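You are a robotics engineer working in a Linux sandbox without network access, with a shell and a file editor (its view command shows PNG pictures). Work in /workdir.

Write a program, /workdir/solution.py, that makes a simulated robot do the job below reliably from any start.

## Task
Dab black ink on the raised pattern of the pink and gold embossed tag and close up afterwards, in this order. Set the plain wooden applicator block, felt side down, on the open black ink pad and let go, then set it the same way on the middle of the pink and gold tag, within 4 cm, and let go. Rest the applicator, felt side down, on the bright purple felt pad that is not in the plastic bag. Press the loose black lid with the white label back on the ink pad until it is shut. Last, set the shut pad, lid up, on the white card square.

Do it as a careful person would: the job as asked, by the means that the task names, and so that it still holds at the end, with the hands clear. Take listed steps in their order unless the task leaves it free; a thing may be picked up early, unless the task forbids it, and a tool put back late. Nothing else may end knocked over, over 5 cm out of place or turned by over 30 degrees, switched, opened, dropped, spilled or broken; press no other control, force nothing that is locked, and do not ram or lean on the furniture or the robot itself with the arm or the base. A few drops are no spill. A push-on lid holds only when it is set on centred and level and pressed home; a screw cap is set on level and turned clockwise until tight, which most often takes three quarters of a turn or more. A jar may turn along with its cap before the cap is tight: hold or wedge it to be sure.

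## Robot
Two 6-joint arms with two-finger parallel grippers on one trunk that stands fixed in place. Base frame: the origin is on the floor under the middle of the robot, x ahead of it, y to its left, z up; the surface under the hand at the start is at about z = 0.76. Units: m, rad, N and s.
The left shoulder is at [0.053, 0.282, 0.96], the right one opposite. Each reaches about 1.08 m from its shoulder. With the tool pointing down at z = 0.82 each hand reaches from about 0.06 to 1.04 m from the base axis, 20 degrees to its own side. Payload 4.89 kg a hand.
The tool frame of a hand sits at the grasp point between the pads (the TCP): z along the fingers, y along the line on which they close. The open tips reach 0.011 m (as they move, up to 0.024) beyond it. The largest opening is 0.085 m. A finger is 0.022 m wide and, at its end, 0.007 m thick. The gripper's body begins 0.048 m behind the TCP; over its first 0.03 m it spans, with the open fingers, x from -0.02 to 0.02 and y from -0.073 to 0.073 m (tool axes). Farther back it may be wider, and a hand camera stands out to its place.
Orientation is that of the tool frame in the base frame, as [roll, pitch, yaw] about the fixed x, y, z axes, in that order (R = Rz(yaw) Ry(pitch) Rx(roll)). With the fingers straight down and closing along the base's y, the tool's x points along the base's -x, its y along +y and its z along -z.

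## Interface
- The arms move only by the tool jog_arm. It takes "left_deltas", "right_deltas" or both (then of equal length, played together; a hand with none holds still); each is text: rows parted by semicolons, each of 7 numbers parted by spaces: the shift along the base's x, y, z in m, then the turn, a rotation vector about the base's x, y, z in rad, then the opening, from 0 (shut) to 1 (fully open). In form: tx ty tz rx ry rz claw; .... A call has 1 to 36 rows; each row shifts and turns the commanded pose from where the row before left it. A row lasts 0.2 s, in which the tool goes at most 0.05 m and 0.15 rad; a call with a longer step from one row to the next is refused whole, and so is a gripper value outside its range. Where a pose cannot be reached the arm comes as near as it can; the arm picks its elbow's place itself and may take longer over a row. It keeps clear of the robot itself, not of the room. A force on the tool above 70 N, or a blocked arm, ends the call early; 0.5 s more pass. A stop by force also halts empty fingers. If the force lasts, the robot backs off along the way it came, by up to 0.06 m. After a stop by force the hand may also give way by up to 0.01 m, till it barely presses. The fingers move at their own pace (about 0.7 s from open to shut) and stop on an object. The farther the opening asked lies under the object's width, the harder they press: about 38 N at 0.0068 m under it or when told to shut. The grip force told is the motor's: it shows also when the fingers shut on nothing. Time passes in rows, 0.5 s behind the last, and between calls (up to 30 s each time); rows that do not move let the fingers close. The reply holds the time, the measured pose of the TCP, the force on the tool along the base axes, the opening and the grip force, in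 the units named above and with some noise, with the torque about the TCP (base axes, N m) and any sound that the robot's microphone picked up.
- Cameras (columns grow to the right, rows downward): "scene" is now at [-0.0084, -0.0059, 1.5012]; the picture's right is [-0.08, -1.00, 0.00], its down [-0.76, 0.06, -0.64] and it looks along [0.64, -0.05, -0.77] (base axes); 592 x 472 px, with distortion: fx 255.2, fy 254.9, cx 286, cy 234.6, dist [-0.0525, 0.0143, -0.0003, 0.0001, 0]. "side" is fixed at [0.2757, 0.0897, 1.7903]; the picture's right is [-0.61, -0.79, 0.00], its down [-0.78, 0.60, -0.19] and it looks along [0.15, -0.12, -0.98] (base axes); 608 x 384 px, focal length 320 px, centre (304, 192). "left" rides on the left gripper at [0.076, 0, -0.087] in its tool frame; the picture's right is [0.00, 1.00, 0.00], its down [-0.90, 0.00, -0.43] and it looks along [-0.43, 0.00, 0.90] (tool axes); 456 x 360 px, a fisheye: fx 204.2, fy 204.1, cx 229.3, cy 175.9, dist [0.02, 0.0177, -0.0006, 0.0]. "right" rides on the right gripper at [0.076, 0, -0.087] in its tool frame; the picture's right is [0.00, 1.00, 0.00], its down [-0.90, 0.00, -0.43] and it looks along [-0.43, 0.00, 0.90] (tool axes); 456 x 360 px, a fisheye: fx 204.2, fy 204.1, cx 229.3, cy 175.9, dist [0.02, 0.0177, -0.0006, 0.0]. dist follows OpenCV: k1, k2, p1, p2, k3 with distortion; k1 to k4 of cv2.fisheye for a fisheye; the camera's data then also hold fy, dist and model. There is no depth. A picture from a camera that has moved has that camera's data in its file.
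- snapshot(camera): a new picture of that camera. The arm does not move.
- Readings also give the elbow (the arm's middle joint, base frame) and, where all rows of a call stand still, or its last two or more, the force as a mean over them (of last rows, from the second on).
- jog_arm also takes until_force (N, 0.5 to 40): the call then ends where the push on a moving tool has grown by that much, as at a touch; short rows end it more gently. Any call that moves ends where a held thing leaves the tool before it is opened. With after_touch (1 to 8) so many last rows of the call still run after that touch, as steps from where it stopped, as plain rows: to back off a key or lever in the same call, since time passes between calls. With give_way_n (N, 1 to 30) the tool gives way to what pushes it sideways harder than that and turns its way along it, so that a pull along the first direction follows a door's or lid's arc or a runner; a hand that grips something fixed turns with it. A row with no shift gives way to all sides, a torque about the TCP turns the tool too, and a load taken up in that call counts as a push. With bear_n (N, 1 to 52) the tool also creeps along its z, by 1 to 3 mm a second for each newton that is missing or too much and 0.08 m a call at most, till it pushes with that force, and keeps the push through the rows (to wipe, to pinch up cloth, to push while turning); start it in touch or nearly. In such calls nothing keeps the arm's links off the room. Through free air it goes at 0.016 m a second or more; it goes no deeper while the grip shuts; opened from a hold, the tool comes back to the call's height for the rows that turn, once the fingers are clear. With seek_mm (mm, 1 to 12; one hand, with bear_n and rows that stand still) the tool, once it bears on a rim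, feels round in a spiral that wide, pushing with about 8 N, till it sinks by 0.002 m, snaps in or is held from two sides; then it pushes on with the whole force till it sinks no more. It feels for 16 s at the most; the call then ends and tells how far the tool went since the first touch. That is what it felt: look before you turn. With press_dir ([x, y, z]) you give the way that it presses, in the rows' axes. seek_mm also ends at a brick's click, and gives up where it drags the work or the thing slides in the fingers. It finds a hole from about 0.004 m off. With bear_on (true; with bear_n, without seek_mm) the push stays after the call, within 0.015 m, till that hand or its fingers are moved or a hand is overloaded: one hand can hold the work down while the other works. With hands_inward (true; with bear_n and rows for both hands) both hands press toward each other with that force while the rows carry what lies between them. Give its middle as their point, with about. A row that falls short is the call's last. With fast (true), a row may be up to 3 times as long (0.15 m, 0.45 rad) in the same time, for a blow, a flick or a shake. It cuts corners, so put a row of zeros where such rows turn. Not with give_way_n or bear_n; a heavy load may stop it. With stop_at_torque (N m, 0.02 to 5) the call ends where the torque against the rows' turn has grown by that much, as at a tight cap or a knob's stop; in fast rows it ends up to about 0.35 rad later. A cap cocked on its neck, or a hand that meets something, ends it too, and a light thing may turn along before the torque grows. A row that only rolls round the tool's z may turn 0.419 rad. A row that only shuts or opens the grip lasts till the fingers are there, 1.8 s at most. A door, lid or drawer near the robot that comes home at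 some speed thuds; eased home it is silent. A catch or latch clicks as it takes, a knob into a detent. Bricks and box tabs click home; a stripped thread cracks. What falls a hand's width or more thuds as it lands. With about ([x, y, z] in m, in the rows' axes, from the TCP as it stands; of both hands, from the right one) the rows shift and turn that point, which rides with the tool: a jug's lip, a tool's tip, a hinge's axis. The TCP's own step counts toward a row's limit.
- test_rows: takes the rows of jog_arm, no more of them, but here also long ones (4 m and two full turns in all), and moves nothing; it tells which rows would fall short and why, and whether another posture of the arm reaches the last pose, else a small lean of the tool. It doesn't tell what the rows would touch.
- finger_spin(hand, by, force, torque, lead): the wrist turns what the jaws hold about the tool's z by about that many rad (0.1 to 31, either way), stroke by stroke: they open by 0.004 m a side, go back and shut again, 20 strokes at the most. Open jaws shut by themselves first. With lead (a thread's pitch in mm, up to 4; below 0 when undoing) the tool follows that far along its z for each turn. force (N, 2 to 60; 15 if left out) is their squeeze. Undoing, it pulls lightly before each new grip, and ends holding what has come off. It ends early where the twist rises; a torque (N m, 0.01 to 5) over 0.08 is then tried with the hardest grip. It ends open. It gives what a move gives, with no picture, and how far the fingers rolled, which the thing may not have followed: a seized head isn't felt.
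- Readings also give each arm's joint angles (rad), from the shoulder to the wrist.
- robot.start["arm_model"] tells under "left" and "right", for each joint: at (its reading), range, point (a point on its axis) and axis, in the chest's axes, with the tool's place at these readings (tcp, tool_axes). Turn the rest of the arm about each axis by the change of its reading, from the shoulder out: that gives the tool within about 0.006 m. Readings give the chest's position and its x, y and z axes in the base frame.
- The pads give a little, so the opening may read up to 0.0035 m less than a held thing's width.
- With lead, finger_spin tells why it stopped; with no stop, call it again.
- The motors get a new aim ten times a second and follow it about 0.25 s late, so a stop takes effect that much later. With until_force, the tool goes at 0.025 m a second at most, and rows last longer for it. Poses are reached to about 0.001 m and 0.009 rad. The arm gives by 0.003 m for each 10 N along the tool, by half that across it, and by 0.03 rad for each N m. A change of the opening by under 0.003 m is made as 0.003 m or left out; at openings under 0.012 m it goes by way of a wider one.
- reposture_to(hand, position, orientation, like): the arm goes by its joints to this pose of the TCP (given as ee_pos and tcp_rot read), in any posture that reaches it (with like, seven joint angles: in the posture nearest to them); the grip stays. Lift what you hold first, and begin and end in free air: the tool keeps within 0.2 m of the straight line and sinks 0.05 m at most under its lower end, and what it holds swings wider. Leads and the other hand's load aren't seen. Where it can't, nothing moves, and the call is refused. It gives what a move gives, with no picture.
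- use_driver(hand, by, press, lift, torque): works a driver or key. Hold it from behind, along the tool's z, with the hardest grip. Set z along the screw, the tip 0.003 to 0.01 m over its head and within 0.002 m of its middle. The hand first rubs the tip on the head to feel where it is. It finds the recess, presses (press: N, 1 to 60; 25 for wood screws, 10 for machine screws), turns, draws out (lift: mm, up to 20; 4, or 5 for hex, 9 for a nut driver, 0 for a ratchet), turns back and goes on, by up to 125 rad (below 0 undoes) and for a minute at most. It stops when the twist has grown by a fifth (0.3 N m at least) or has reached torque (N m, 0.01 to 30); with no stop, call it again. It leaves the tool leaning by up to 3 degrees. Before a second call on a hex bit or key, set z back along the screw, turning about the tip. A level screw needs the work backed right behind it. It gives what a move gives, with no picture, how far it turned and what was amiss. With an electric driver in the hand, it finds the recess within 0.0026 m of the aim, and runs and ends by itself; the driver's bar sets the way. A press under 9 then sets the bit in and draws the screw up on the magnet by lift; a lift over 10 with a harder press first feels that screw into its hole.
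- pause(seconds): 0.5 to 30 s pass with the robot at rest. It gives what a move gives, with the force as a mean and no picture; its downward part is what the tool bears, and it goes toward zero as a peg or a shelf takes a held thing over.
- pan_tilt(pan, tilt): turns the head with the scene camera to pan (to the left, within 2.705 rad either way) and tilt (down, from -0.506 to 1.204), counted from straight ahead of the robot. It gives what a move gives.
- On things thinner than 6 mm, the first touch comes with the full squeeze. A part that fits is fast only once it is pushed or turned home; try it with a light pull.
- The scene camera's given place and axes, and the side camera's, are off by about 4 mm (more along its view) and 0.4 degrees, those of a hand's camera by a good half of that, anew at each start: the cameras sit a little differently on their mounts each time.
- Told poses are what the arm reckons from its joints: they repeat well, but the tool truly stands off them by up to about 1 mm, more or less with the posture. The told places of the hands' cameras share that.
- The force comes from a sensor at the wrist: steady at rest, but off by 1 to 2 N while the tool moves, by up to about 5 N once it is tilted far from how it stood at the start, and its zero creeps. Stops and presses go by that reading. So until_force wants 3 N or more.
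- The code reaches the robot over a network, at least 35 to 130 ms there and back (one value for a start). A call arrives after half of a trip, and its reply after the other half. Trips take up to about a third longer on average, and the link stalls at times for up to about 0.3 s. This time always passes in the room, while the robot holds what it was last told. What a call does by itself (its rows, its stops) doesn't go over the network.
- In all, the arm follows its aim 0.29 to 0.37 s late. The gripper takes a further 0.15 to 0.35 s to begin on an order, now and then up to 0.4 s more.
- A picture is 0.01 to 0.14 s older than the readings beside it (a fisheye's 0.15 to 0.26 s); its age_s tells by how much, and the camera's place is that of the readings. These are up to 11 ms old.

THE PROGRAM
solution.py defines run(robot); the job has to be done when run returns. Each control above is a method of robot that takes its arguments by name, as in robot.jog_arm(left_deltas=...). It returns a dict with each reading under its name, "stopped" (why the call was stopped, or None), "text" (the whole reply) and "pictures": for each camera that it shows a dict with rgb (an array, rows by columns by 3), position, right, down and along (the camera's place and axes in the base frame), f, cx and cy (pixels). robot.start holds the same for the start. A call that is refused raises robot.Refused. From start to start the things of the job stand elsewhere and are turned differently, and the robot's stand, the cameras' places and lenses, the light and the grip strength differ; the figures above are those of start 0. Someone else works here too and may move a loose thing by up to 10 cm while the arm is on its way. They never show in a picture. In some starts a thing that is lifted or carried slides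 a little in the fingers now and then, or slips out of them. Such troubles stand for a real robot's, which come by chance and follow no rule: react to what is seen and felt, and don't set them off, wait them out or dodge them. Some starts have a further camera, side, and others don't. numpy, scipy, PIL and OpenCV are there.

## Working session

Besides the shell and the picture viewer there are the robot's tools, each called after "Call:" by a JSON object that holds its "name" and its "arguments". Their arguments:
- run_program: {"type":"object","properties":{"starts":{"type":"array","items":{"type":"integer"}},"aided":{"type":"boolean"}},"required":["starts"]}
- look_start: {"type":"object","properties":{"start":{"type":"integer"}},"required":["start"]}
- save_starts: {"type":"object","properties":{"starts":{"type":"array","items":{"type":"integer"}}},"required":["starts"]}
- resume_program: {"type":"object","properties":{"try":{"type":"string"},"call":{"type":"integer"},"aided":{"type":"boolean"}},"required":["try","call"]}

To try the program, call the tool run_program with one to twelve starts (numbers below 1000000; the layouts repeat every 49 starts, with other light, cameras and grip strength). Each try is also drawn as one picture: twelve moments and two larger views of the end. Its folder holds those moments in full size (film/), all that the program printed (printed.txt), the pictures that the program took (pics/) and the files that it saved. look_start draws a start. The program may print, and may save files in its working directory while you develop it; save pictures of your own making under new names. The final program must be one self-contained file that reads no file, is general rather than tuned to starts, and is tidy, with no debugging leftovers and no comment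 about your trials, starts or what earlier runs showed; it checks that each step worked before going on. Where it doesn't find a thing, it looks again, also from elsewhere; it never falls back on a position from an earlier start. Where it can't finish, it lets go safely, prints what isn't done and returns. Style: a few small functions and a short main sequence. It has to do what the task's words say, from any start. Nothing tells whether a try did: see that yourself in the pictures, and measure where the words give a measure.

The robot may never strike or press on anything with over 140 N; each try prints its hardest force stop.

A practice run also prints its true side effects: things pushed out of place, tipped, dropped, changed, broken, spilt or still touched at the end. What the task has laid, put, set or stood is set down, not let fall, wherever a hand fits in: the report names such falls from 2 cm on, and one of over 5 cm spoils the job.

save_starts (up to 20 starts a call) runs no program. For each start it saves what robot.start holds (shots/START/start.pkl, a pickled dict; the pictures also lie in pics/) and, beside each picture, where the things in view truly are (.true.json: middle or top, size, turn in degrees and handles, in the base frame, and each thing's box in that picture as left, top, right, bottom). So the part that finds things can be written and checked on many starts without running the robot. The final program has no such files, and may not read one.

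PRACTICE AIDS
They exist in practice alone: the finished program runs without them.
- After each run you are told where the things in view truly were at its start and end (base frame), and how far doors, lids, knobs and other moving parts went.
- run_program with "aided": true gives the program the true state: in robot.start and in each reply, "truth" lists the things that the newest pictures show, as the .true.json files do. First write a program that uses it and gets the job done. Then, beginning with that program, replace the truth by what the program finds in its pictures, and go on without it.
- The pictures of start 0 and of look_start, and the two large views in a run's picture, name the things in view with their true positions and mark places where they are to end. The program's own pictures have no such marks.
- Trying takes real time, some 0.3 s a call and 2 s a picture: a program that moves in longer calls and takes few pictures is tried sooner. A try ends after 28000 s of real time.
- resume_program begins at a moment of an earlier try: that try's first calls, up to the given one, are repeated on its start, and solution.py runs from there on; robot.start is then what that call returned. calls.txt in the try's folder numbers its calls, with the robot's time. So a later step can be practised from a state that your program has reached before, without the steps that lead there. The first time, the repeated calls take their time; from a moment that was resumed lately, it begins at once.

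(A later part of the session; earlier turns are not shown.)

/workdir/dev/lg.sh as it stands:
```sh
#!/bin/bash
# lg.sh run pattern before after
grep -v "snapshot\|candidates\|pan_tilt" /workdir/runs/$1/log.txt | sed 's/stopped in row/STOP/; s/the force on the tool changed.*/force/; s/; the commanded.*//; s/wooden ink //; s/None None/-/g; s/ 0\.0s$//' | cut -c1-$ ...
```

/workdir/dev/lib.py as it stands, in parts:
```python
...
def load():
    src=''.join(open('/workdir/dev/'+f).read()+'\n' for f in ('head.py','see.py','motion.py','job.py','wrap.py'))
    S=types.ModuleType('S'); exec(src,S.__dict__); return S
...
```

```bash
cd /workdir/dev; M=1 W=170 ./lg.sh 055_start150 "PLAN lid ink pad" 0 34; for s in 235 232 249 210 219 248 263; do echo == $s; grep -A1 " 7 5 t\| 16 3.5 t\| 36 25 t" ../runs/055_start$s/log.txt | grep "^[0-9]" | sed -n '2p;5p;6p' | cut -c1-90; done
```

```text
   PLAN lid ink pad right 0.066 [ 0.472 -0.002  0.78   1.573  0.   ] [ 0.561 -0.069  0.796  1.524  0.   ] 3.14 None 4.2s
10 r 9  t 29.1 [0.5615, -0.0483, 0.88] [87.4 -0.1] [0.3, 0.9, 0.3] 0.0851
   recognise ink pad [0.5624, -0.0674, 0.76, 1.5097] true [0.559, -0.065, 0.76, -1.641] err 4.2 mm 0.5 deg 0.3s
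   PLAN lid ink pad right 0.066 [ 0.472 -0.002  0.78   1.573  0.   ] [ 0.562 -0.067  0.796  1.51   0.   ] 3.14 None
12 r 4  t 31.3 [0.5628, -0.0671, 0.8106] [86.4 -0.2] [-0.1, 0.3, 0.7] 0.0805
13 r 7 5 t 33.5 [0.5626, -0.0673, 0.7806] [86.4 -0.1] [-0.4, 0.4, 0.5] 0.0799
14 r 1  t 35.6 [0.5627, -0.0673, 0.7806] [86.4 -0.1] [-0.5, 0.5, 0.5] 0.066
   MOVED black ink pad [0.559, -0.065, 0.768] -94.0 -> [0.562, -0.065, 0.768] -94.0 0 None
15 r 1  t 37.2 [0.5627, -0.0673, 0.7806] [86.4 -0.1] [-0.6, 0.3, 0.6] 0.0799
16 r 8  t 39.5 [0.4718, 0.0186, 0.8798] [89.9 -0.1] [0.7, 0.0, -0.4] 0.0851
   recognise lid [0.4735, -0.0002, 0.76, 4.7146] true [0.47, 0.0, 0.76, -1.571] err 3.5 mm 0.1 deg 2.2s
   PLAN lid ink pad right 0.066 [ 0.474 -0.     0.78   1.573  0.   ] [ 0.562 -0.067  0.796  1.51   0.   ] 3.14 None
18 r 4  t 43.9 [0.4736, -0.0002, 0.8105] [89.9 -0.1] [0.5, 0.1, 1.1] 0.0799
19 r 7 5 t 46.0 [0.4736, -0.0003, 0.7805] [89.9 -0. ] [-0.6, 0.6, 0.4] 0.0799
20 r 1  t 48.1 [0.4736, -0.0003, 0.7806] [89.9 -0. ] [-0.8, 0.8, 0.5] 0.066
   MOVED ink pad lid [0.47, 0.0, 0.766] -90.0 -> [0.474, 0.0, 0.766] -90.0 0 None
21 r 6  t 50.0 [0.5642, -0.0423, 0.8153] [86.7  0.1] [-0.4, 0.9, -0.1] 0.066
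   MOVED ink pad lid [0.474, 0.0, 0.766] -90.0 -> [0.564, -0.042, 0.801] -93.0 0 None
   lid_in_fingers lid [0.5674, -0.0405, 0.7916, 4.6549] true [0.564, -0.042, 0.794, -1.623] err 3.7 mm -0.3 deg 0.2s
   confirm ink pad [0.5666, -0.0636, 0.76, 1.5097] true [0.562, -0.065, 0.76, -1.641] err 4.8 mm 0.5 deg
23 r 2  t 51.6 [0.5622, -0.0654, 0.8156] [86.7  0.1] [0.2, 0.6, 0.1] 0.066
   MOVED ink pad lid [0.564, -0.042, 0.801] -93.0 -> [0.562, -0.065, 0.801] -93.0 0 None
24 r 10 3.5 t 54.3 [0.5627, -0.0654, 0.7974] [86.7 -0. ] [-0.4, 1.0, 0.3] 0.066
   MOVED ink pad lid [0.562, -0.065, 0.801] -93.0 -> [0.563, -0.065, 0.783] -93.0 0 None
25 r 16 3.5 t 57.2 [0.5628, -0.0653, 0.7901] [86.7 -0. ] [0.2, 0.3, 1.0] 0.066 STOP 11 (right hand): force
   MOVED ink pad lid [0.563, -0.065, 0.783] -93.0 -> [0.563, -0.065, 0.776] -93.0 0 None
26 r 36 25 t 62.6 [0.5635, -0.0649, 0.7835] [86.7  0.2] [0.9, -0.1, 2.7] 0.066 STOP 23 (right hand): force
PRINT TROUBLE the lid did not snap in
27 r 7  t 64.7 [0.4732, -0.0, 0.8154] [90.2 -0. ] [0.2, 0.5, 0.1] 0.066
   MOVED ink pad lid [0.563, -0.065, 0.775] -93.0 -> [0.473, 0.0, 0.806] -90.0 0 None
28 r 16 4 t 68.5 [0.4732, 0.0002, 0.7778] [90.2 -0.1] [0.1, 0.4, 1.7] 0.066 STOP 15 (right hand): force
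   MOVED ink pad lid [0.473, 0.0, 0.806] -90.0 -> [0.473, 0.0, 0.769] -90.0 0 None
29 r 1  t 69.8 [0.4732, 0.0003, 0.7778] [90.2 -0.1] [-0.1, 0.7, 1.3] 0.0805
   MOVED ink pad lid [0.473, 0.0, 0.769] -90.0 -> [0.473, 0.0, 0.766] -90.0 0 None
30 r 2  t 71.0 [0.4734, -0.0003, 0.8177] [90.2 -0.1] [0.3, 0.2, 0.3] 0.0805
== 235
13 r 1  t 29.8 [0.5546, -0.306, 0.7806] [-19.9  -0. ] [-0.1, -0.1, 1.1] 0.0659
24 r 16 3.5 t 55.8 [0.5553, -0.3063, 0.7898] [-19.8  -0.1] [0.0, -0.1, 1.1] 0.0659 stopped
25 r 36 25 t 60.9 [0.5563, -0.3063, 0.7832] [-19.7   0.2] [0.4, 0.5, 2.1] 0.0659 heard: sn
== 232
14 r 1  t 34.0 [0.5719, -0.2235, 0.7805] [ 8.5 -0. ] [-0.1, -0.2, -0.2] 0.066
25 r 16 3.5 t 57.8 [0.5719, -0.2232, 0.7896] [ 8.7 -0.1] [0.1, 0.4, 0.5] 0.066 stopped in 
26 r 36 25 t 62.9 [0.5725, -0.2229, 0.7833] [8.8 0.2] [0.6, -0.3, 1.1] 0.066 heard: snap s
== 249
14 r 1  t 35.8 [0.6163, -0.1659, 0.7807] [65.5 -0.1] [0.2, -0.1, 0.5] 0.0663
25 r 16 3.5 t 58.4 [0.6164, -0.1652, 0.7902] [65.9 -0.3] [0.2, 0.2, 0.7] 0.066 stopped in 
26 r 36 25 t 63.6 [0.6176, -0.1647, 0.7841] [65.9 -0. ] [0.7, 0.0, 1.2] 0.066 heard: snap 
== 210
15 l 1  t 41.0 [0.6187, -0.1789, 0.781] [-64.4   0.2] [0.0, 0.0, 0.3] 0.0659
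26 l 16 3.5 t 62.7 [0.6191, -0.1803, 0.7895] [-64.5  -0. ] [0.4, -0.1, 1.1] 0.0659 stopped
27 l 36 25 t 70.1 [0.6201, -0.1806, 0.777] [-64.6   0.4] [-0.5, 0.3, 1.2] 0.0659 heard: sn
== 219
13 r 1  t 29.6 [0.6607, -0.1458, 0.7808] [77.8  0.1] [0.1, 0.6, 0.9] 0.0661
24 r 16 3.5 t 52.2 [0.6608, -0.1454, 0.7903] [78. -0.] [0.2, -0.1, 1.0] 0.0661 stopped in 
25 r 36 25 t 57.6 [0.6621, -0.1448, 0.7834] [78.   0.1] [-0.2, -0.2, 1.8] 0.0661 heard: sn
== 248
14 r 1  t 34.1 [0.5609, -0.0659, 0.7805] [86.9  0.1] [-0.5, 0.1, 0.3] 0.0659
25 r 16 3.5 t 53.9 [0.561, -0.0642, 0.7904] [86.8 -0.2] [-0.4, -0.4, 1.0] 0.0659 stopped i
26 r 36 25 t 59.3 [0.5616, -0.0635, 0.7835] [86.9  0.1] [-0.2, 0.6, 1.1] 0.0659 heard: sna
== 263
15 l 1  t 41.1 [0.5297, -0.1097, 0.781] [-32.2  -0.1] [0.1, 0.2, 3.2] 0.066
26 l 16 3.5 t 63.8 [0.5293, -0.1099, 0.7899] [-32.4   0.1] [0.0, 0.5, 1.5] 0.066 stopped i
27 l 36 25 t 68.0 [0.5298, -0.1103, 0.7887] [-32.4   0.1] [-0.2, -0.3, 2.1] 0.066 heard: s
```

```bash
cd /workdir/dev; cat exp_press.py | cut -c1-220 | tail -25; echo ------; cat exp_fine.py | cut -c1-200 | tail -14; python3 - <<'E'
import pickle,glob
for f in sorted(glob.glob('/workdir/runs/05[35]*/record.pkl'))+glob.glob('/workdir/runs/054_start249/record.pkl'):
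    R=pickle.load(open(f,'rb'))
    r=next(r for r in R if r['fn']=='lid_in_fingers'); d=r['pic']['readings']; c=r['pic']['cam']
    l=[x for x in open(f.replace('record.pkl','log.txt')) if ' 36 25 t' in x][0].split()
    print(f.split('/')[-2],d[c+'_gripper_force'],l[8],'snap' in ' '.join(l),' '.join(l).split('row')[1][:4] if 'row' in ' '.join(l) else '')
E
```

```text
def run(robot):
    log=open('log.txt','w'); say=print
    globals()['print']=lambda *a,**k: say(*a,file=log,flush=True)
    w=World(robot)
    for a in w.arms: a.park()
    w.note(robot.pan_tilt(pan=0.0,tilt=0.85)); w.snap('scene','s')
    def sh(tag):
        w.snap('scene',tag)
        t=w.T.get('stained craft sheet'); a=w.T[APP]; say(tag,t['top_z'],'app',a['foot_top_z'][0],a['tilt'],w.last[arm.name+'_wrist_force'][2],round(arm.measured()[2],4)); return t['top_z']
    L,R=w.arms; p=w.pose(APP); arm=L if p[1]>0 else R
    wd=0.036
    for F in (12,40):
        p=w.pose(APP)
        yaw=wrap(p[2]+0.5*arm.side,np.pi)-0.5*arm.side
        a=grasp_pose(p[:2],yaw,0,wd,0.76,0.008)
        arm.move(np.r_[a[:2],0.84,a[3:]]); arm.grip(0); arm.move(arm.at(0.815))
        arm.move(arm.at(0.79),step=0.001,until_force=3); sh('touch')
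        arm.move(arm.at(arm.cmd[2]-F*0.0003),step=0.001); sh('pressed %d'%F)
        arm.move(arm.at(0.83),step=0.004); sh('off'); arm.grip(wd+0.012)
        arm.move(a,step=0.01); arm.grip(0)
        z=arm.cmd[2]
        arm.move(arm.at(z+0.010),step=0.002); top=sh('LIFTED')
        arm.move(arm.at(z-0.003),step=0.002,until_force=3.5); arm.grip(wd+0.012); arm.move(arm.at(0.84))
        if top<0.769: break
    arm.park(); robot.pan_tilt(pan=0.0,tilt=-0.4)
------
    yaw=wrap(p[2]+0.6*lift.side,np.pi)-0.6*lift.side
    a=grasp_pose(p[:2],yaw,0,0.036,0.76,0.008)
    g=grasp_pose(q,-pin.side*np.radians(65),0.6,0.0,0.76,0.0)
    lift.claw=0.55; lift.move(np.r_[a[:2],0.88,a[3:]],a+[0,0,.02,0,0]); lift.move(a,step=0.01); lift.grip(0); sh('grip')
    lift.move(lift.at(a[2]+0.015),step=0.002); sh('up')
    pin.claw=0; pin.move(np.r_[g[:2],0.88,g[3:]],g+[0,0,.025,0,0]); pin.move(g-[0,0,.01,0,0],step=0.002,until_force=4)
    pin.move(pin.at(pin.cmd[2]-0.003),step=0.002); sh('pin')
    b=lift.cmd.copy()
    for d in list(range(2,21,2))+list(range(25,101,5)):
        lift.move(b+[0,d*0.001*lift.side,0,0,0],step=0.0005)
        if sh(str(d))<0.772: break
    lift.move(lift.at(0.83)); lift.move(lift.cmd-[0,0.1,0,0,0]); sh('away')
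    pin.move(pin.at(0.86)); pin.park(); lift.move(np.r_[0.68,-0.025,0.83,lift.cmd[3:]])
    lift.move(lift.at(0.78),step=0.004,until_force=3.5); lift.grip(0.05); lift.move(lift.at(0.86)); lift.park(); sh('down'); robot.pan_tilt(pan=0.0,tilt=-0.4)
053_start234 30.3 0.7883] True  18 
053_start235 20.8 0.785] False  22 
053_start236 34.6 0.7887] True  16 
053_start237 40.6 0.7926] True  20 
053_start238 41.9 0.7891] True  16 
053_start239 28.3 0.7853] True  20 
053_start240 24.0 0.7833] True  23 
053_start241 40.6 0.7886] True  18 
053_start242 25.9 0.795] True  17 
053_start243 32.4 0.7893] True  16 
053_start244 30.8 0.7883] True  20 
053_start248 24.9 0.7835] True  23 
055_start150 20.4 0.7835] False  23 
055_start210 19.6 0.777] True  34 
055_start219 21.7 0.7834] True  24 
055_start232 19.9 0.7833] True  22 
055_start235 20.7 0.7832] True  22 
055_start248 24.3 0.7835] True  24 
055_start249 19.8 0.7841] True  23 
055_start263 40.4 0.7887] True  18 
054_start249 21.0 0.7853] False  23 
```

```bash
cd /workdir; ls dev; cat dev/build.sh; cat dev/head.py dev/motion.py
```

```text
a.png
aided1.py
aidlib.py
b.png
base.py
build.sh
cam.py
col.npy
data.py
exp_down.py
exp_drop.py
exp_felt.py
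exp_fine.py
exp_lid.py
exp_loop.py
exp_moved.py
exp_press.py
exp_seek.py
exp_side.py
exp_slide.py
exp_slow.py
exp_snag.py
exp_stretch.py
exp_tips.py
exp_var.py
exp_wipe.py
final_v1.py
h.png
head.py
job.py
job_v1.py
job_v2.py
job_v3.py
kin.py
lg.sh
lib.py
m0.png
m12.png
m24.png
m36.png
mk_snag.py
motion.py
motion_v1.py
moved.py
offsets.json
see.py
see_truth.py
show.py
slides.py
t_app.py
t_app2.py
t_bias.py
t_c2.py
t_c232.py
t_c3.py
t_c4.py
t_c5.py
t_cal.py
t_col.py
t_conf.py
t_false.py
t_gone.py
t_lid.py
t_lid2.py
t_lid3.py
t_low.py
t_over.py
t_over2.py
t_over3.py
t_over4.py
t_over5.py
t_plan.py
t_rec.py
t_rec2.py
t_shut.py
t_shut2.py
t_shut3.py
truth.py
v.png
v_conf.py
wrap.py
wrap_v1.py
#!/bin/bash
# usage: build.sh truth|dev|final
cd /workdir
case $1 in
 truth) cat dev/head.py dev/see_truth.py dev/motion.py dev/job.py dev/wrap.py > solution.py;;
 dev) cat dev/head.py dev/see.py dev/motion.py dev/job.py dev/wrap.py > solution.py;;
 final) cat dev/head.py dev/see.py dev/motion.py dev/job.py > solution.py;;
esac
python3 -m py_compile solution.py
"""Ink the embossed tag with the applicator, put the applicator by, shut the ink pad and set it on the card."""
from collections import namedtuple
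from functools import lru_cache
from itertools import product

import cv2
import numpy as np
from scipy.ndimage import map_coordinates
from scipy.optimize import minimize
from scipy.spatial.transform import Rotation

TABLE = 0.76
WORK_AREA = (0.25, -0.45), (1.1, 0.52)
TRAVEL_Z = TABLE + 0.12   # an empty hand passes over the things on the table at this height
CARRY = 0.035             # a carried thing is kept this low, so that a slip does no harm
OVERSHOOT = 0.025         # so far past a target the hand camera sees it behind the carried thing
OPEN = 0.085

# A thing's place is [x, y, z of its foot, yaw of its long side]. A hand's pose is [x, y, z, yaw, tilt].
# A thing is known by its outlines: boxes that stand out by one of their tints, compared at gap inside and outside.
# The plainer it is, the more any lettering or pattern on its top counts against the likeness.
Thing = namedtuple('Thing', 'name length width height gap least_likeness plainness outlines')
Outline = namedtuple('Outline', 'tints length width bottom top offset', defaults=(0.0, 0.0, 0.0))


def lidded(name, height):
    label = Outline(('white',), 0.066, 0.0525, height, height, offset=0.0082)
    frame = Outline(('blue', 'dark'), 0.096, 0.066, height - 0.012, height)
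    return Thing(name, 0.096, 0.066, height, 0.004, 0.62, 0, (label, frame))


APPLICATOR = Thing('applicator', 0.056, 0.036, 0.0235, 0.005, 0.45, 2.5,
                   (Outline(('yellow', 'smooth'), 0.056, 0.036, 0.016, 0.0235),))
PAD = Thing('ink pad', 0.096, 0.066, 0.016, 0.005, 0.52, 1, (Outline(('dark blue',), 0.096, 0.066, 0.0, 0.008),))
LID = lidded('lid', 0.012)
SHUT_PAD = lidded('shut ink pad', 0.021)
FALLEN_LID = Thing('fallen lid', 0.112, 0.066, 0.02, 0.004, 0.55, 0, (Outline(('white',), 0.066, 0.0525, 0.02, 0.02),))
TAG = Thing('tag', 0.158, 0.079, 0.001, 0.011, 0.35, 0,
            (Outline(('bright',), 0.158, 0.079), Outline(('speckled',), 0.158, 0.079)))
FELT = Thing('purple felt', 0.04, 0.029, 0.002, 0.004, 0.75, 0, (Outline(('purple',), 0.04, 0.029, 0.0, 0.001),))
CARD = Thing('card', 0.1, 0.1, 0.002, 0.008, 0.62, 1, (Outline(('bright',), 0.1, 0.1, 0.0, 0.002),))
SHEET = Thing('craft sheet', 0.28, 0.22, 0.0, 0.02, 0.6, 0, (Outline(('bright',), 0.28, 0.22),))


class Trouble(Exception):
    """Something did not go as planned; the step can be tried again."""


def require(condition, complaint):
    if not condition:
        raise Trouble(complaint)


# ---------------------------------------------------------------- geometry

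def wrap(angle, period=2 * np.pi):
    return (angle + period / 2) % period - period / 2


def turned(xy, angle):
    return np.asarray(xy) @ [[np.cos(angle), np.sin(angle)], [-np.sin(angle), np.cos(angle)]]


def distance(a, b):
    return np.hypot(a[0] - b[0], a[1] - b[1])


def direction(a, b):
    return (b[:2] - a[:2]) / distance(a, b)


def covers(thing, place, xy, margin=0.0):
    """Whether xy lies within the thing's outline, widened by margin."""
    local = np.abs(turned(xy - place[:2], -place[3]))
    return np.all(local < np.array([thing.length, thing.width]) / 2 + margin, axis=-1)


def footprint(thing, place, margin=0.0):
    """A grid of points over the thing's outline, widened by margin."""
    half = np.array([thing.length, thing.width]) / 2 + margin
    return place[:2] + turned(list(product(*np.linspace(-half, half, 5).T)), place[3])


def at_level(xy, z):
    return np.insert(xy, 2, z, axis=-1)


def tool_axes(yaw, tilt):
    """Fingers down and closing level, leaning by tilt so that they point out along yaw."""
    return Rotation.from_euler('yz', [-tilt, yaw]).as_matrix() @ np.diag([-1.0, 1.0, -1.0])


def overhang(opening):
    """How far the fingertips reach beyond the TCP."""
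    return 0.011 + 0.055 * (np.sqrt(1 - ((opening / 2 - 0.005) / 0.057) ** 2) - 0.753)


def tip_pose(xy, z, yaw, tilt, opening):
    """The hand's pose that has the fingertips over xy, their lowest edge at z."""
    contact = np.r_[xy, z + 0.011 * np.sin(tilt) + 0.008 * np.cos(tilt)]
    return np.r_[contact - tool_axes(yaw, tilt)[:, 2] * (overhang(opening) - 0.008), yaw, tilt]


def shifted(pose, ahead=0.0, up=0.0):
    return pose + np.r_[turned([ahead, 0], pose[3]), up, 0, 0]


def taken_along(what, before, after):
    """Where a place or pose ends up when it rides with something that goes from before to after."""
    rise, turn = after[2:4] - before[2:4]
    return np.r_[after[:2] + turned(what[:2] - before[:2], turn), what[2] + rise, what[3] + turn, what[4:]]


# ---------------------------------------------------------------- arms

class Arm:
    """One hand, with its commanded pose and its latest readings."""

    def __init__(self, robot, name):
        self.robot, self.name = robot, name
        self.side = 1 if name == 'left' else -1
        self.model = robot.start['arm_model'][name]
        self.chest = np.array(robot.start['chest position'])
        self.base = self.chest + self.model['point'][0]
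        self.reply = robot.start
        self.opening = OPEN
        self.pose = self.measured()
        self.rest = np.array([0.36, 0.52 * self.side, 1.0, 0, 0])

    def measured(self):
        axes = Rotation.from_euler('xyz', self.reply[self.name + '_tcp_rot']).as_matrix()
        return np.r_[self.reply[self.name + '_ee_pos'], np.arctan2(-axes[0, 1], axes[1, 1]), np.arcsin(-axes[2, 0])]

    def holds(self, width):
        return abs(self.reply[self.name + '_gripper_width'] - width) < 0.004

    def bearing(self, place):
        return np.arctan2(place[1] - self.base[1], place[0] - self.base[0])

    def facing(self, place, yaw):
        """This yaw or its opposite, whichever twists the wrist less at this place."""
        return self.bearing(place) + wrap(yaw - self.bearing(place), np.pi)

    def forward(self, joints):
        """The TCP, the tool's axes and the Jacobian at these joint angles."""
        turn, shift, axes, points = np.eye(3), self.chest, [], []
        for axis, point, angle in zip(self.model['axis'], self.model['point'], joints - self.model['at']):
            axes.append(turn @ axis)
            points.append(turn @ point + shift)
            joint = cv2.Rodrigues(np.multiply(axis, angle))[0]
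            shift, turn = shift + turn @ (point - joint @ point), turn @ joint
        tcp = turn @ self.model['tcp'] + shift
        jacobian = np.c_[np.cross(axes, tcp - points), 0.3 * np.array(axes)].T
        return tcp, turn @ np.transpose(self.model['tool_axes']), jacobian

    def reaches(self, pose):
        """Whether the arm gets there with its elbow and wrist away from their ends."""
        joints, wanted = np.array(self.model['at']), tool_axes(*pose[3:])
        for _ in range(25):
            tcp, axes, jacobian = self.forward(joints)
            error = np.r_[pose[:3] - tcp, 0.3 * cv2.Rodrigues(wanted @ axes.T)[0].ravel()]
            if np.linalg.norm(error) < 5e-4:
                return 0.25 < joints[3] < 2.8 and abs(joints[5] - np.pi / 2) < 1.1 and abs(joints[6]) < 2.3
            change = jacobian.T @ np.linalg.solve(jacobian @ jacobian.T + 1e-4 * np.eye(6), error)
            joints = np.clip(joints + change * min(1, 0.5 / np.abs(change).max()), *np.transpose(self.model['range']))
        return False

    def jog(self, rows, **options):
        text = ';'.join(' '.join('%.4f' % v for v in [*row, self.opening / OPEN]) for row in rows)
        self.reply = self.robot.jog_arm(**{self.name + '_deltas': text}, **options)

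    def move(self, *goals, step=0.04, **options):
        """Go straight through the goals. Trouble if the arm is stopped or falls short."""
        path = [self.pose]
        for goal in goals:
            way = goal - path[-1]
            count = int(max(np.linalg.norm(way[:3]) / step, np.linalg.norm(way[3:]) / 0.14)) + 1
            path += list(np.linspace(path[-1], goal, count + 1)[1:])
        path = np.round(path, 4)   # as the robot rounds its rows
        for first in range(0, len(path) - 1, 36):
            part = path[first:first + 37]
            self.jog([np.r_[b[:3] - a[:3], cv2.Rodrigues(tool_axes(*b[3:]) @ tool_axes(*a[3:]).T)[0].ravel()]
                      for a, b in zip(part, part[1:])], **options)
            self.pose = part[-1]
            if self.reply['stopped'] or np.linalg.norm(self.measured()[:3] - self.pose[:3]) > 0.008:
                self.pose = self.measured()
                raise Trouble(self.reply['stopped'] or 'the %s hand fell short' % self.name)

    def at_height(self, z):
        return np.r_[self.pose[:2], z, self.pose[3:]]

    def travel(self, goal):
        """Move the empty hand to goal over the things on the table; to and from its rest, by the table's near side."""
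        path = [self.at_height(max(self.pose[2], TRAVEL_Z)), np.r_[goal[:2], max(goal[2], TRAVEL_Z), goal[3:]], goal]
        if min(distance(self.pose, self.rest), distance(goal, self.rest)) < 0.01:
            path.insert(1, np.array([0.48, 0.22 * self.side, 0.96, 0, 0]))
        self.move(*path)

    def lower(self, z, force=4, step=0.003):
        """Go down towards z. True if the hand was stopped on the way."""
        start = self.pose
        try:
            self.move(self.at_height(z), step=step, until_force=force)
        except Trouble:
            self.pose = np.r_[start[:2], self.pose[2], start[3:]]
            return True
        return False

    def grip(self, opening):
        self.opening = min(opening, OPEN)
        self.jog([np.zeros(6)])

    def close_on(self, take, width):
        """Come down around a thing of this width and grip it. True if it is held."""
        self.opening = width + 0.014
        self.travel(shifted(take, up=0.03))
        if self.lower(take[2], force=5, step=0.005):
            if self.pose[2] - take[2] > 0.01:
                return False
            self.move(shifted(self.pose, up=0.003))
        self.grip(width - 0.008)
        return self.holds(width)

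    def park(self):
        """Stand aside, clear of the work and of the scene camera's view."""
        if distance(self.pose, self.rest) > 0.01:
            self.travel(self.rest)

    def picture(self):
        return self.robot.snapshot(camera=self.name)['pictures'][self.name]
```

```bash
cd /workdir; sed -n 1,400p dev/job.py
```

```text
# ---------------------------------------------------------------- keeping track of the table

SWEEP = np.array([*product((0.4, 0.52), (-0.3, -0.1, 0.1, 0.3)), *product([0.64], (-0.18, 0.0, 0.18)),
                  *product((0.76, 0.88, 1.0), (0.0, 0.18))])


class Bench:
    """The robot at the table, and the places where it last saw the things."""

    def __init__(self, robot):
        self.robot = robot
        self.arms = self.left, self.right = Arm(robot, 'left'), Arm(robot, 'right')
        self.places = {}    # of the things that are taken to be still where they were seen
        self.last_seen = {}
        self.overview = self.close_up = self.sheet = None
        self.grasp = None   # while a thing is in the fingers
        self.first_grasp = {}
        self.failures = 0   # of the present step

    def other(self, arm):
        return self.right if arm is self.left else self.left

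    def arm_for(self, near):
        """The far side is for the left arm: the right one would pass the press's lever."""
        return self.left if near[0] > 0.75 or near[1] > 0 else self.right

    def aside(self):
        """0 at first, then -1 and 1 by turns: after a failure things are looked at and tried from elsewhere."""
        return (-1) ** self.failures if self.failures else 0

    def survey(self):
        """Take in the whole table with the head camera."""
        self.robot.pan_tilt(pan=0.12 * self.aside(), tilt=0.85)
        self.overview = self.robot.snapshot(camera='scene')['pictures']['scene']
        self.sheet = candidates(self.overview, SHEET)[0]

    def floor(self, thing, xy):
        """The height of what the thing would stand on at xy."""
        return TABLE + max([other.height for other, place in self.places.items()
                            if other.height < thing.height and covers(other, place, xy)], default=0)

    def look(self, thing, near, arm=None, yaw=None):
        """Look for the thing from close above near, and note its place. False if it is not there."""
        arm = arm or self.arm_for(near)
        self.places.pop(thing, None)
        self.other(arm).park()
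        for _ in range(3):
            pose = viewpoint(arm, near, yaw, 0.03 * self.aside())
            if pose is None:
                break
            arm.opening = OPEN
            arm.travel(pose)
            self.close_up = arm.picture()
            place = recognise(self.close_up, thing, near[:2], self.floor(thing, near[:2]))
            if place is None:
                break
            if distance(place, near) < 0.025 and place[2] == self.floor(thing, place[:2]):
                self.places[thing] = self.last_seen[thing] = place
                break
            near = place
        return thing in self.places

    def find(self, thing):
        """The thing's place. Unless it is known, the likely spots are looked at, and then the whole table."""
        if thing not in self.places:
            spots = candidates(self.overview, thing) + list(SWEEP)
            require(any(self.look(thing, near) for near in spots), 'the %s is not to be seen' % thing.name)
        return self.places[thing]

    def pad_is_open(self):
        """Whether the bare ink pad shows where it stood, or where the head camera suggests."""
        return any(self.look(PAD, near) for near in [self.last_seen[PAD]] + candidates(self.overview, PAD)[:1])

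    def carry(self, pose):
        """Take the held thing low over the table, till the hand is above this pose."""
        arm, height = self.grasp.arm, self.grasp.take[2] - self.grasp.start[2] + TABLE + CARRY
        arm.move(arm.at_height(height), np.r_[pose[:2], height, pose[3:]], step=0.025)

    def let_go(self):
        """Put back whatever is still held, and take the hands away."""
        if self.grasp:
            if self.grasp.arm.holds(self.grasp.width):
                self.carry(self.grasp.take)
                self.grasp.arm.lower(self.grasp.take[2] - 0.01)
            self.release()
        for arm in sorted(self.arms, key=lambda arm: arm.opening):
            arm.park()

    def release(self):
        arm = self.grasp.arm
        arm.grip(self.grasp.width + 0.014)
        self.grasp = None
        arm.move(shifted(arm.pose, up=0.04))


def viewpoint(arm, near, yaw, aside):
    """The most upright pose in reach from which the hand camera sees the spot near, clear of the fingers."""
    for tilt in np.arange(0, 0.75, 0.12):
        for heading in [yaw] * (yaw is not None) + [arm.bearing(near)]:
            pose = np.r_[near[:2] + turned([0.02 - 0.12 * np.tan(tilt), aside], heading), TRAVEL_Z, heading, tilt]
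            if arm.reaches(pose):
                return pose
    return None


# ---------------------------------------------------------------- planning

# The thing is gripped at its place start by the hand at take; with the hand at leave it lies on the target at turn.
Grasp = namedtuple('Grasp', 'arm width start take leave turn slide')
Slide = namedtuple('Slide', 'pin path')


def plan_slide(bench, arm, place):
    """Where the other hand holds the craft sheet down, and the way along which this one draws the felt off it."""
    sheet, inner = bench.sheet, np.array([SHEET.length, SHEET.width]) / 2 - 0.025
    wanted = turned(place[:2] + [0.02, -0.085 * arm.side] - sheet[:2], -sheet[3])
    spot = sheet[:2] + turned(np.clip(wanted, -inner, inner), sheet[3])
    if (place[1] - spot[1]) * arm.side < 0.075:
        return None
    way = direction(spot, place)
    for skim in np.linspace(0, 0.08, 17):   # it stays low unless it has left the sheet or would meet the ink pad
        outline = footprint(APPLICATOR, place) + skim * way
        if not covers(SHEET, sheet, outline, 0.005).any() or covers(PAD, bench.last_seen[PAD], outline, 0.008).any():
            break
    stages = (0, 0.008), (skim, 0.008), (skim + 0.005, 0.028), (skim + 0.04, CARRY)
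    path = np.array([np.r_[far * way, up, 0, 0] for far, up in stages])
    return Slide(tip_pose(spot, TABLE, 1.13 * arm.side, 0.6, 0), path)


def grasps(bench, thing, target, arm):
    """The ways for this arm to take the thing and to leave it on the target, each with a cost."""
    start, goal = bench.find(thing), bench.find(target)
    small = thing is APPLICATOR
    clearance = 0.008 if small else thing.height - 0.009   # the ink pad is taken by its lid
    on_sheet = small and start[2] == TABLE and covers(SHEET, bench.sheet, start[:2], 0.045)
    slide = plan_slide(bench, arm, start) if on_sheet else None
    turns = np.arange(0, 2 * np.pi, np.pi / (6 if small else 1 if thing is LID else 2))
    for quarter, tilt in product(range(0, 4, 1 if small else 2), np.arange(0, 0.9, 0.09)):
        width = thing.length if quarter % 2 else thing.width
        off = wrap(start[3] + quarter * np.pi / 2 - arm.bearing(start))
        take = tip_pose(start[:2], start[2] + clearance, arm.bearing(start) + off, tilt, width)
        cost = (6 * tilt + 0.4 * (quarter % 2) + (1.5 if on_sheet else 0.3) * off ** 2 + 2 * distance(arm.base, start)
                + 100 * (on_sheet and not slide))
        for turn in turns:
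            off = wrap(goal[3] + turn + quarter * np.pi / 2 - arm.bearing(goal))
            leave = tip_pose(goal[:2], goal[2] + target.height + clearance, arm.bearing(goal) + off, tilt, width)
            askew = abs(wrap(turn, np.pi)) if target in (PAD, FELT) else 0
            yield (cost + 1.5 * askew + 0.3 * off ** 2 + 2 * distance(arm.base, goal),
                   Grasp(arm, width, start, take, leave, turn, slide))


def plan(bench, thing, target, arms):
    """The cheapest grasp whose poses are all in reach."""
    reaches = lru_cache(None)(lambda arm, *pose: arm.reaches(np.array(pose)))
    options = [option for arm in arms for option in grasps(bench, thing, target, arm)]
    for _, grasp in sorted(options, key=lambda option: option[0]):
        poses = [grasp.take, shifted(grasp.take, up=TRAVEL_Z - grasp.take[2]), shifted(grasp.leave, OVERSHOOT, CARRY)]
        if grasp.slide:
            poses.append(grasp.take + grasp.slide.path[-1])
        if all(reaches(grasp.arm, *pose) for pose in poses):
            return grasp
    raise Trouble('no grasp of the %s is in reach' % thing.name)


# ---------------------------------------------------------------- the steps

def square_up_pad(bench, arm, yaw):
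    """Grip the ink pad once where it stands, so that it lies just as its lid will lie in the same fingers."""
    require(bench.look(PAD, bench.find(PAD), arm, yaw), 'the ink pad is gone')
    held = arm.close_on(shifted(plan(bench, LID, PAD, [arm]).leave, up=-PAD.height), PAD.width)
    arm.grip(PAD.width + 0.014)
    require(held, 'the grip missed the ink pad')


def pick(bench, thing, target):
    """Take a fresh look at the thing and grip it."""
    grasp = plan(bench, thing, target, bench.arms)
    arm = grasp.arm
    if thing is LID:
        square_up_pad(bench, arm, grasp.leave[3])
    require(bench.look(thing, bench.find(thing), arm, grasp.take[3]), 'the %s is gone' % thing.name)
    grasp = plan(bench, thing, target, [arm])
    del bench.places[thing]
    held = arm.close_on(grasp.take, grasp.width)
    bench.grasp = grasp._replace(take=arm.pose)
    bench.first_grasp.setdefault(thing, bench.grasp)
    require(held, 'the grip missed the %s' % thing.name)


def draw_off_sheet(bench):
    """The felt clings to the craft sheet: hold the sheet down and draw the felt off it slowly."""
    arm, helper = bench.grasp.arm, bench.other(bench.grasp.arm)
    pin, path = bench.grasp.slide.pin, bench.grasp.take + bench.grasp.slide.path
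    arm.move(path[0], step=0.002)
    helper.opening = 0
    helper.travel(shifted(pin, up=0.025))
    helper.lower(pin[2] - 0.01, step=0.002)
    helper.move(shifted(helper.pose, up=-0.003), step=0.002)
    arm.move(*path[1:], step=0.001)
    helper.park()


def set_down(bench, thing, target):
    """Carry the thing over, line it up with the target in one picture of both, and lower it till it touches."""
    arm, width, start, take, leave, turn, _ = bench.grasp
    bench.carry(shifted(leave, OVERSHOOT))
    require(arm.holds(width), 'the %s slipped' % thing.name)
    picture, carried = arm.picture(), taken_along(start, take, arm.pose)
    if thing is LID:
        carried = lid_in_fingers(picture, carried)
    last_seen = bench.places.pop(target)
    goal = confirm(picture, target, last_seen, (thing, carried))
    require(goal is not None or (bench.failures and thing is not LID), 'the %s has moved' % target.name)
    goal = bench.places[target] = last_seen if goal is None else goal
    yaw = carried[3] + wrap(goal[3] + turn - carried[3], np.pi)
    aim = taken_along(arm.pose, carried, np.r_[goal[:2], carried[2], yaw])
    if thing is LID:   # the fingers have squared up both parts: the picture counts only lengthwise
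        ahead = turned(aim[:2] - leave[:2], -leave[3])[0] + 0.0012 * bench.aside()
        aim = shifted(leave, ahead, aim[2] - leave[2])
    arm.move(aim, step=0.02)
    if not arm.lower(leave[2] + 0.001, force=3.5, step=0.002) and target is not FELT:   # the felt is not pressed
        arm.lower(leave[2] - 0.014, force=3.5, step=0.001)


def leave_on(bench, thing, target):
    """Let go, and see that the thing stands on the target. If that has gone from under it, take the thing again."""
    grasp, goal = bench.grasp, bench.places[target]
    arm, pose = grasp.arm, grasp.arm.pose
    bench.release()
    stands = bench.look(thing, goal, arm, pose[3]) and distance(bench.places[thing], goal) < 0.012
    require(stands, 'the %s is not on the %s' % (thing.name, target.name))
    seen = recognise(bench.close_up, target, goal[:2], TABLE)
    if seen is None:
        seen = confirm(bench.close_up, target, goal, (thing, bench.places[thing]), least_share=0)
    in_doubt = seen is None and bench.failures < 2
    if in_doubt or (seen is not None and distance(seen, goal) > 0.02):
        del bench.places[thing], bench.places[target]
        bench.grasp = grasp
        arm.close_on(pose, grasp.width)
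        raise Trouble('the %s has moved' % target.name)


def dab(bench, target):
    """Set the applicator on the target and let go."""
    pick(bench, APPLICATOR, target)
    if bench.grasp.slide:
        draw_off_sheet(bench)
    set_down(bench, APPLICATOR, target)
    leave_on(bench, APPLICATOR, target)


def shut_pad(bench):
    """Press the lid on the ink pad until it snaps in."""
    pick(bench, LID, PAD)
    arm = bench.grasp.arm
    set_down(bench, LID, PAD)
    arm.lower(arm.pose[2] - 0.03, force=25, step=0.00085)
    require('snap' in arm.reply['text'], 'the lid did not snap in')
    bench.release()
    require(bench.look(SHUT_PAD, bench.places.pop(PAD), arm, arm.pose[3]), 'the ink pad is gone')


def push_off(arm, lid, pad):
    """Push the lid outward with the fingertips, which skim the ink pad."""
    line = np.linspace(pad[:2] - 0.1 * direction(pad, lid), pad[:2] + 0.2 * direction(pad, lid), 150)
    yaw = arm.facing(lid, np.arctan2(*direction(pad, lid) * [1, -1]))
    start, end = (tip_pose(xy, TABLE + PAD.height + 0.0015, yaw, 0, 0)
                  for xy in (line[covers(FALLEN_LID, lid, line, 0.018)][0], line[covers(PAD, pad, line, 0.03)][-1]))
    arm.opening = 0
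    arm.travel(shifted(start, up=0.03))
    if not arm.lower(start[2]):
        arm.move(end, step=0.03)


def free_lid(bench):
    """If the lid has fallen on or against the ink pad, take it back by its outer end, or else push it off."""
    for _ in range(3):
        arm, pad = bench.first_grasp[LID].arm, bench.last_seen[PAD]
        if not any(bench.look(FALLEN_LID, pad[:2] + turned([far, 0], arm.bearing(pad)), arm) for far in (0, 0.08)):
            return
        lid = bench.places.pop(FALLEN_LID)
        if distance(lid, pad) < 0.012 or not covers(PAD, pad, footprint(FALLEN_LID, lid), 0.015).any():
            return
        end = max(lid[:2] + turned([[0.025, 0], [-0.025, 0]], lid[3]), key=lambda xy: distance(xy, pad))
        held = arm.close_on(tip_pose(end, TABLE + 0.003, arm.facing(lid, lid[3]), 0, LID.width), LID.width)
        bench.grasp = bench.first_grasp[LID]
        bench.let_go()
        if not held:
            push_off(arm, lid, pad)
        bench.look(PAD, pad, arm)


def put_pad_on_card(bench):
    """Lifting the pad by its lid also proves that it is shut."""
    pick(bench, SHUT_PAD, CARD)
    grasp = bench.grasp
    set_down(bench, SHUT_PAD, CARD)
    whole = grasp.arm.pose[2] > grasp.leave[2] - 0.005
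    leave_on(bench, SHUT_PAD, CARD)
    require(whole and not bench.look(PAD, grasp.start, grasp.arm), 'the lid came without the pad')


STEPS = [('set the applicator on the ink pad', lambda bench: dab(bench, PAD)),
         ('set the applicator on the tag', lambda bench: dab(bench, TAG)),
         ('rest the applicator on the purple felt', lambda bench: dab(bench, FELT)),
         ('shut the ink pad', shut_pad),
         ('set the ink pad on the card', put_pad_on_card)]
SHUTTING = 3


def run(robot):
    bench, step = Bench(robot), 0
    for attempt in range(20):
        try:
            if bench.failures or not attempt:
                bench.let_go()
                bench.survey()
                if step >= SHUTTING:
                    bench.places.clear()
                    if step == SHUTTING and LID in bench.first_grasp:
                        free_lid(bench)
                    step = SHUTTING if bench.pad_is_open() else SHUTTING + 1
            STEPS[step][1](bench)
            step, bench.failures = step + 1, 0
        except (Trouble, robot.Refused) as trouble:
            print('Could not %s: %s' % (STEPS[step][0], trouble))
            bench.failures += 1
        if step == len(STEPS) or bench.failures == 6:
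            break
    try:
        bench.let_go()
    except (Trouble, robot.Refused) as trouble:
        print('Could not put the hands away: %s' % trouble)
    for what, _ in STEPS[step:]:
        print('Not done: %s.' % what)
```

```bash
cd /workdir; sed -n 400,800p dev/job.py; cat dev/exp_lid.py dev/wrap.py dev/lg.sh
```

```text
def job(robot):
    bench = Bench(robot); bench.let_go(); bench.survey()
    try: shut_pad(bench)
    except Trouble as t: print('TROUBLE %s' % t)
    bench.let_go()
    robot.pan_tilt(pan=0.0, tilt=-0.4); TRUE.clear()


# ---- development wrapper: logs calls, keeps pictures with the truth
import pickle, builtins, time
TRUE={}; RECORD=[]; LOG=None
NAMES={'applicator':'wooden ink applicator','ink pad':'black ink pad','lid':'ink pad lid','fallen lid':'ink pad lid','shut ink pad':'black ink pad','tag':'inked embossed tag','purple felt':'purple felt pad','card':'white mount board square','craft sheet':'stained craft sheet'}
def true_place(thing,T=None):
    T=TRUE if T is None else T
    t=T.get(NAMES[thing.name])
    if t is None:
        REF={'fluted lid':(0.621,0.339),'foil tape roll':(0.706,0.397),'press lever':(0.818,-0.385),'upper die':(0.762,-0.385),'purple felt pad':(0.866,0.124),'stained craft sheet':(0.698,0.125)}
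        n=next((n for n in REF if n in T),None)
        if n and thing.name in('lid','craft sheet'):
            off=np.round((np.array(T[n]['centre'][:2])-REF[n])/0.05)*0.05
            return np.r_[off+(0.42,0),TABLE,np.pi/2] if thing.name=='lid' else np.r_[off+(0.698,0.125),TABLE,0.064]
        return None
    if 'own_corners' in t:
        c=np.array(t['own_corners'])[:,:2]; d=max(c[1]-c[0],c[3]-c[0] if len(c)>3 else c[2]-c[1],key=np.linalg.norm); yaw=np.arctan2(d[1],d[0]); z=TABLE
        if thing.name=='craft sheet': return np.r_[c.mean(0),z,yaw]
    else: yaw=np.radians(t['yaw'])+(np.pi/2 if thing.name=='tag' else 0); z=t['foot_top_z'][0]-(0.003 if thing.name=='applicator' else 0)
    return np.r_[t['centre'][:2],z,yaw]
def log(*a):
    if LOG: builtins.print(*a,file=LOG,flush=True)
class Spy:
    def __init__(s,robot): s.r=robot; s.start=robot.start; s.Refused=robot.Refused; s.n=0; s.last=robot.start; s.note(robot.start)
    def note(s,o):
        for t in o.get('truth') or []:
            n=t['name']
            if n in TRUE and n not in('clean felt pad','bottle cap',"applicator's hook tape",'used brown applicator felt') and np.linalg.norm(np.subtract(t['centre'],TRUE[n]['centre']))>0.003:
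                log('   MOVED',n,TRUE[n]['centre'],TRUE[n].get('yaw'),'->',t['centre'],t.get('yaw'),t.get('tilt'),t.get('top_z'))
            TRUE[n]=t
        for c,p in (o.get('pictures') or {}).items():
            p['truth']={n:t for n,t in TRUE.items() if n in NAMES.values() or n=='used brown applicator felt'}; p['shown']=[t['name'] for t in o.get('truth') or []]; p['cam']=c; p['n']=s.n
            p['readings']={k:v for k,v in s.last.items() if k.startswith(c+'_') or k=='t'}
    def __getattr__(s,name):
        def call(**k):
            o=getattr(s.r,name)(**k); s.n+=1
            if 'left_ee_pos' in o: s.last=o
            if name=='jog_arm':
                h='left' if 'left_deltas' in k else 'right'
                extra=[l[:130] for l in o['text'].split('\n') if not l.startswith(('left_','right_','t:','chest','head','left joints','right joints'))]
                R=Rotation.from_euler('xyz',o[h+'_tcp_rot']).as_matrix()
                log(s.n,h[0],k[h+'_deltas'].count(';')+1,k.get('until_force',''),'t',o['t'],o[h+'_ee_pos'],np.round(np.degrees([np.arctan2(-R[0,1],R[1,1]),np.arcsin(-R[2,0])]),1),o[h+'_wrist_force'],o[h+'_gripper_width'],*extra)
            else: log(s.n,name,k)
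            s.note(o); return o
        return call
def recorded(name):
    f=globals()[name]
    def g(picture,*a,**k):
        t0=time.process_time(); out=f(picture,*a,**k)
        thing,a=(LID,a) if name=='lid_in_fingers' else (a[0],a[1:]); tp=true_place(thing); kw={}
        if name=='confirm': kw={'behind':(a[1][0].name,a[1][1])}; a=a[:1]
        RECORD.append(dict(fn=name,pic=picture,thing=thing.name,args=a,kw=kw,out=out,true=tp))
        o=out[0] if name=='candidates' else out; e=''
        if o is not None and tp is not None: e='err %.1f mm %.1f deg'%(distance(o,tp)*1e3,np.degrees(wrap(o[3]-tp[3],np.pi/2 if thing is CARD else np.pi)))
        log('  ',name,thing.name,None if out is None else np.round(out,4).tolist(),'true',None if tp is None else np.round(tp,3).tolist(),e,'%.1fs'%(time.process_time()-t0))
        return out
    globals()[name]=g
job=run
def run(robot):
    global LOG
    TRUE.clear(); RECORD.clear(); LOG=open('log.txt','w')
    if not globals().get('_done'):
        globals()['_done']=True
        for n in ('candidates','recognise','confirm','lid_in_fingers'): recorded(n)
        globals()['print']=lambda *a: (log('PRINT',*a),builtins.print(str(a[0])[:150]))
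        p0=plan
        def plan2(*a):
            t0=time.process_time(); g=p0(*a); log('   PLAN',a[1].name,a[2].name,g.arm.name,g.width,np.round(g.take,3),np.round(g.leave,3),round(g.turn,2),g.slide and np.round([g.slide.pin[:2],g.take[:2]+g.slide.path[-1][:2]],3).tolist(),'%.1fs'%(time.process_time()-t0)); return g
        globals()['plan']=plan2
    spy=Spy(robot)
    try:
        job(spy)
        if TRUE:
            spy.snapshot(camera='scene')
            log('END',*[(n,TRUE[n]['centre'],TRUE[n].get('foot_top_z')) for n in ('wooden ink applicator','used brown applicator felt','purple felt pad','black ink pad','ink pad lid','white mount board square') if n in TRUE])
            robot.pan_tilt(pan=0.0,tilt=-0.4)
    finally:
        pickle.dump(RECORD,open('record.pkl','wb'))
#!/bin/bash
# lg.sh run pattern before after
grep -v "snapshot\|candidates\|pan_tilt" /workdir/runs/$1/log.txt | sed 's/stopped in row/STOP/; s/the force on the tool changed.*/force/; s/; the commanded.*//; s/wooden ink //; s/None None/-/g; s/ 0\.0s$//' | cut -c1-${W:-165} | grep -B$3 -A$4 -m${M:-9} "$2"
```

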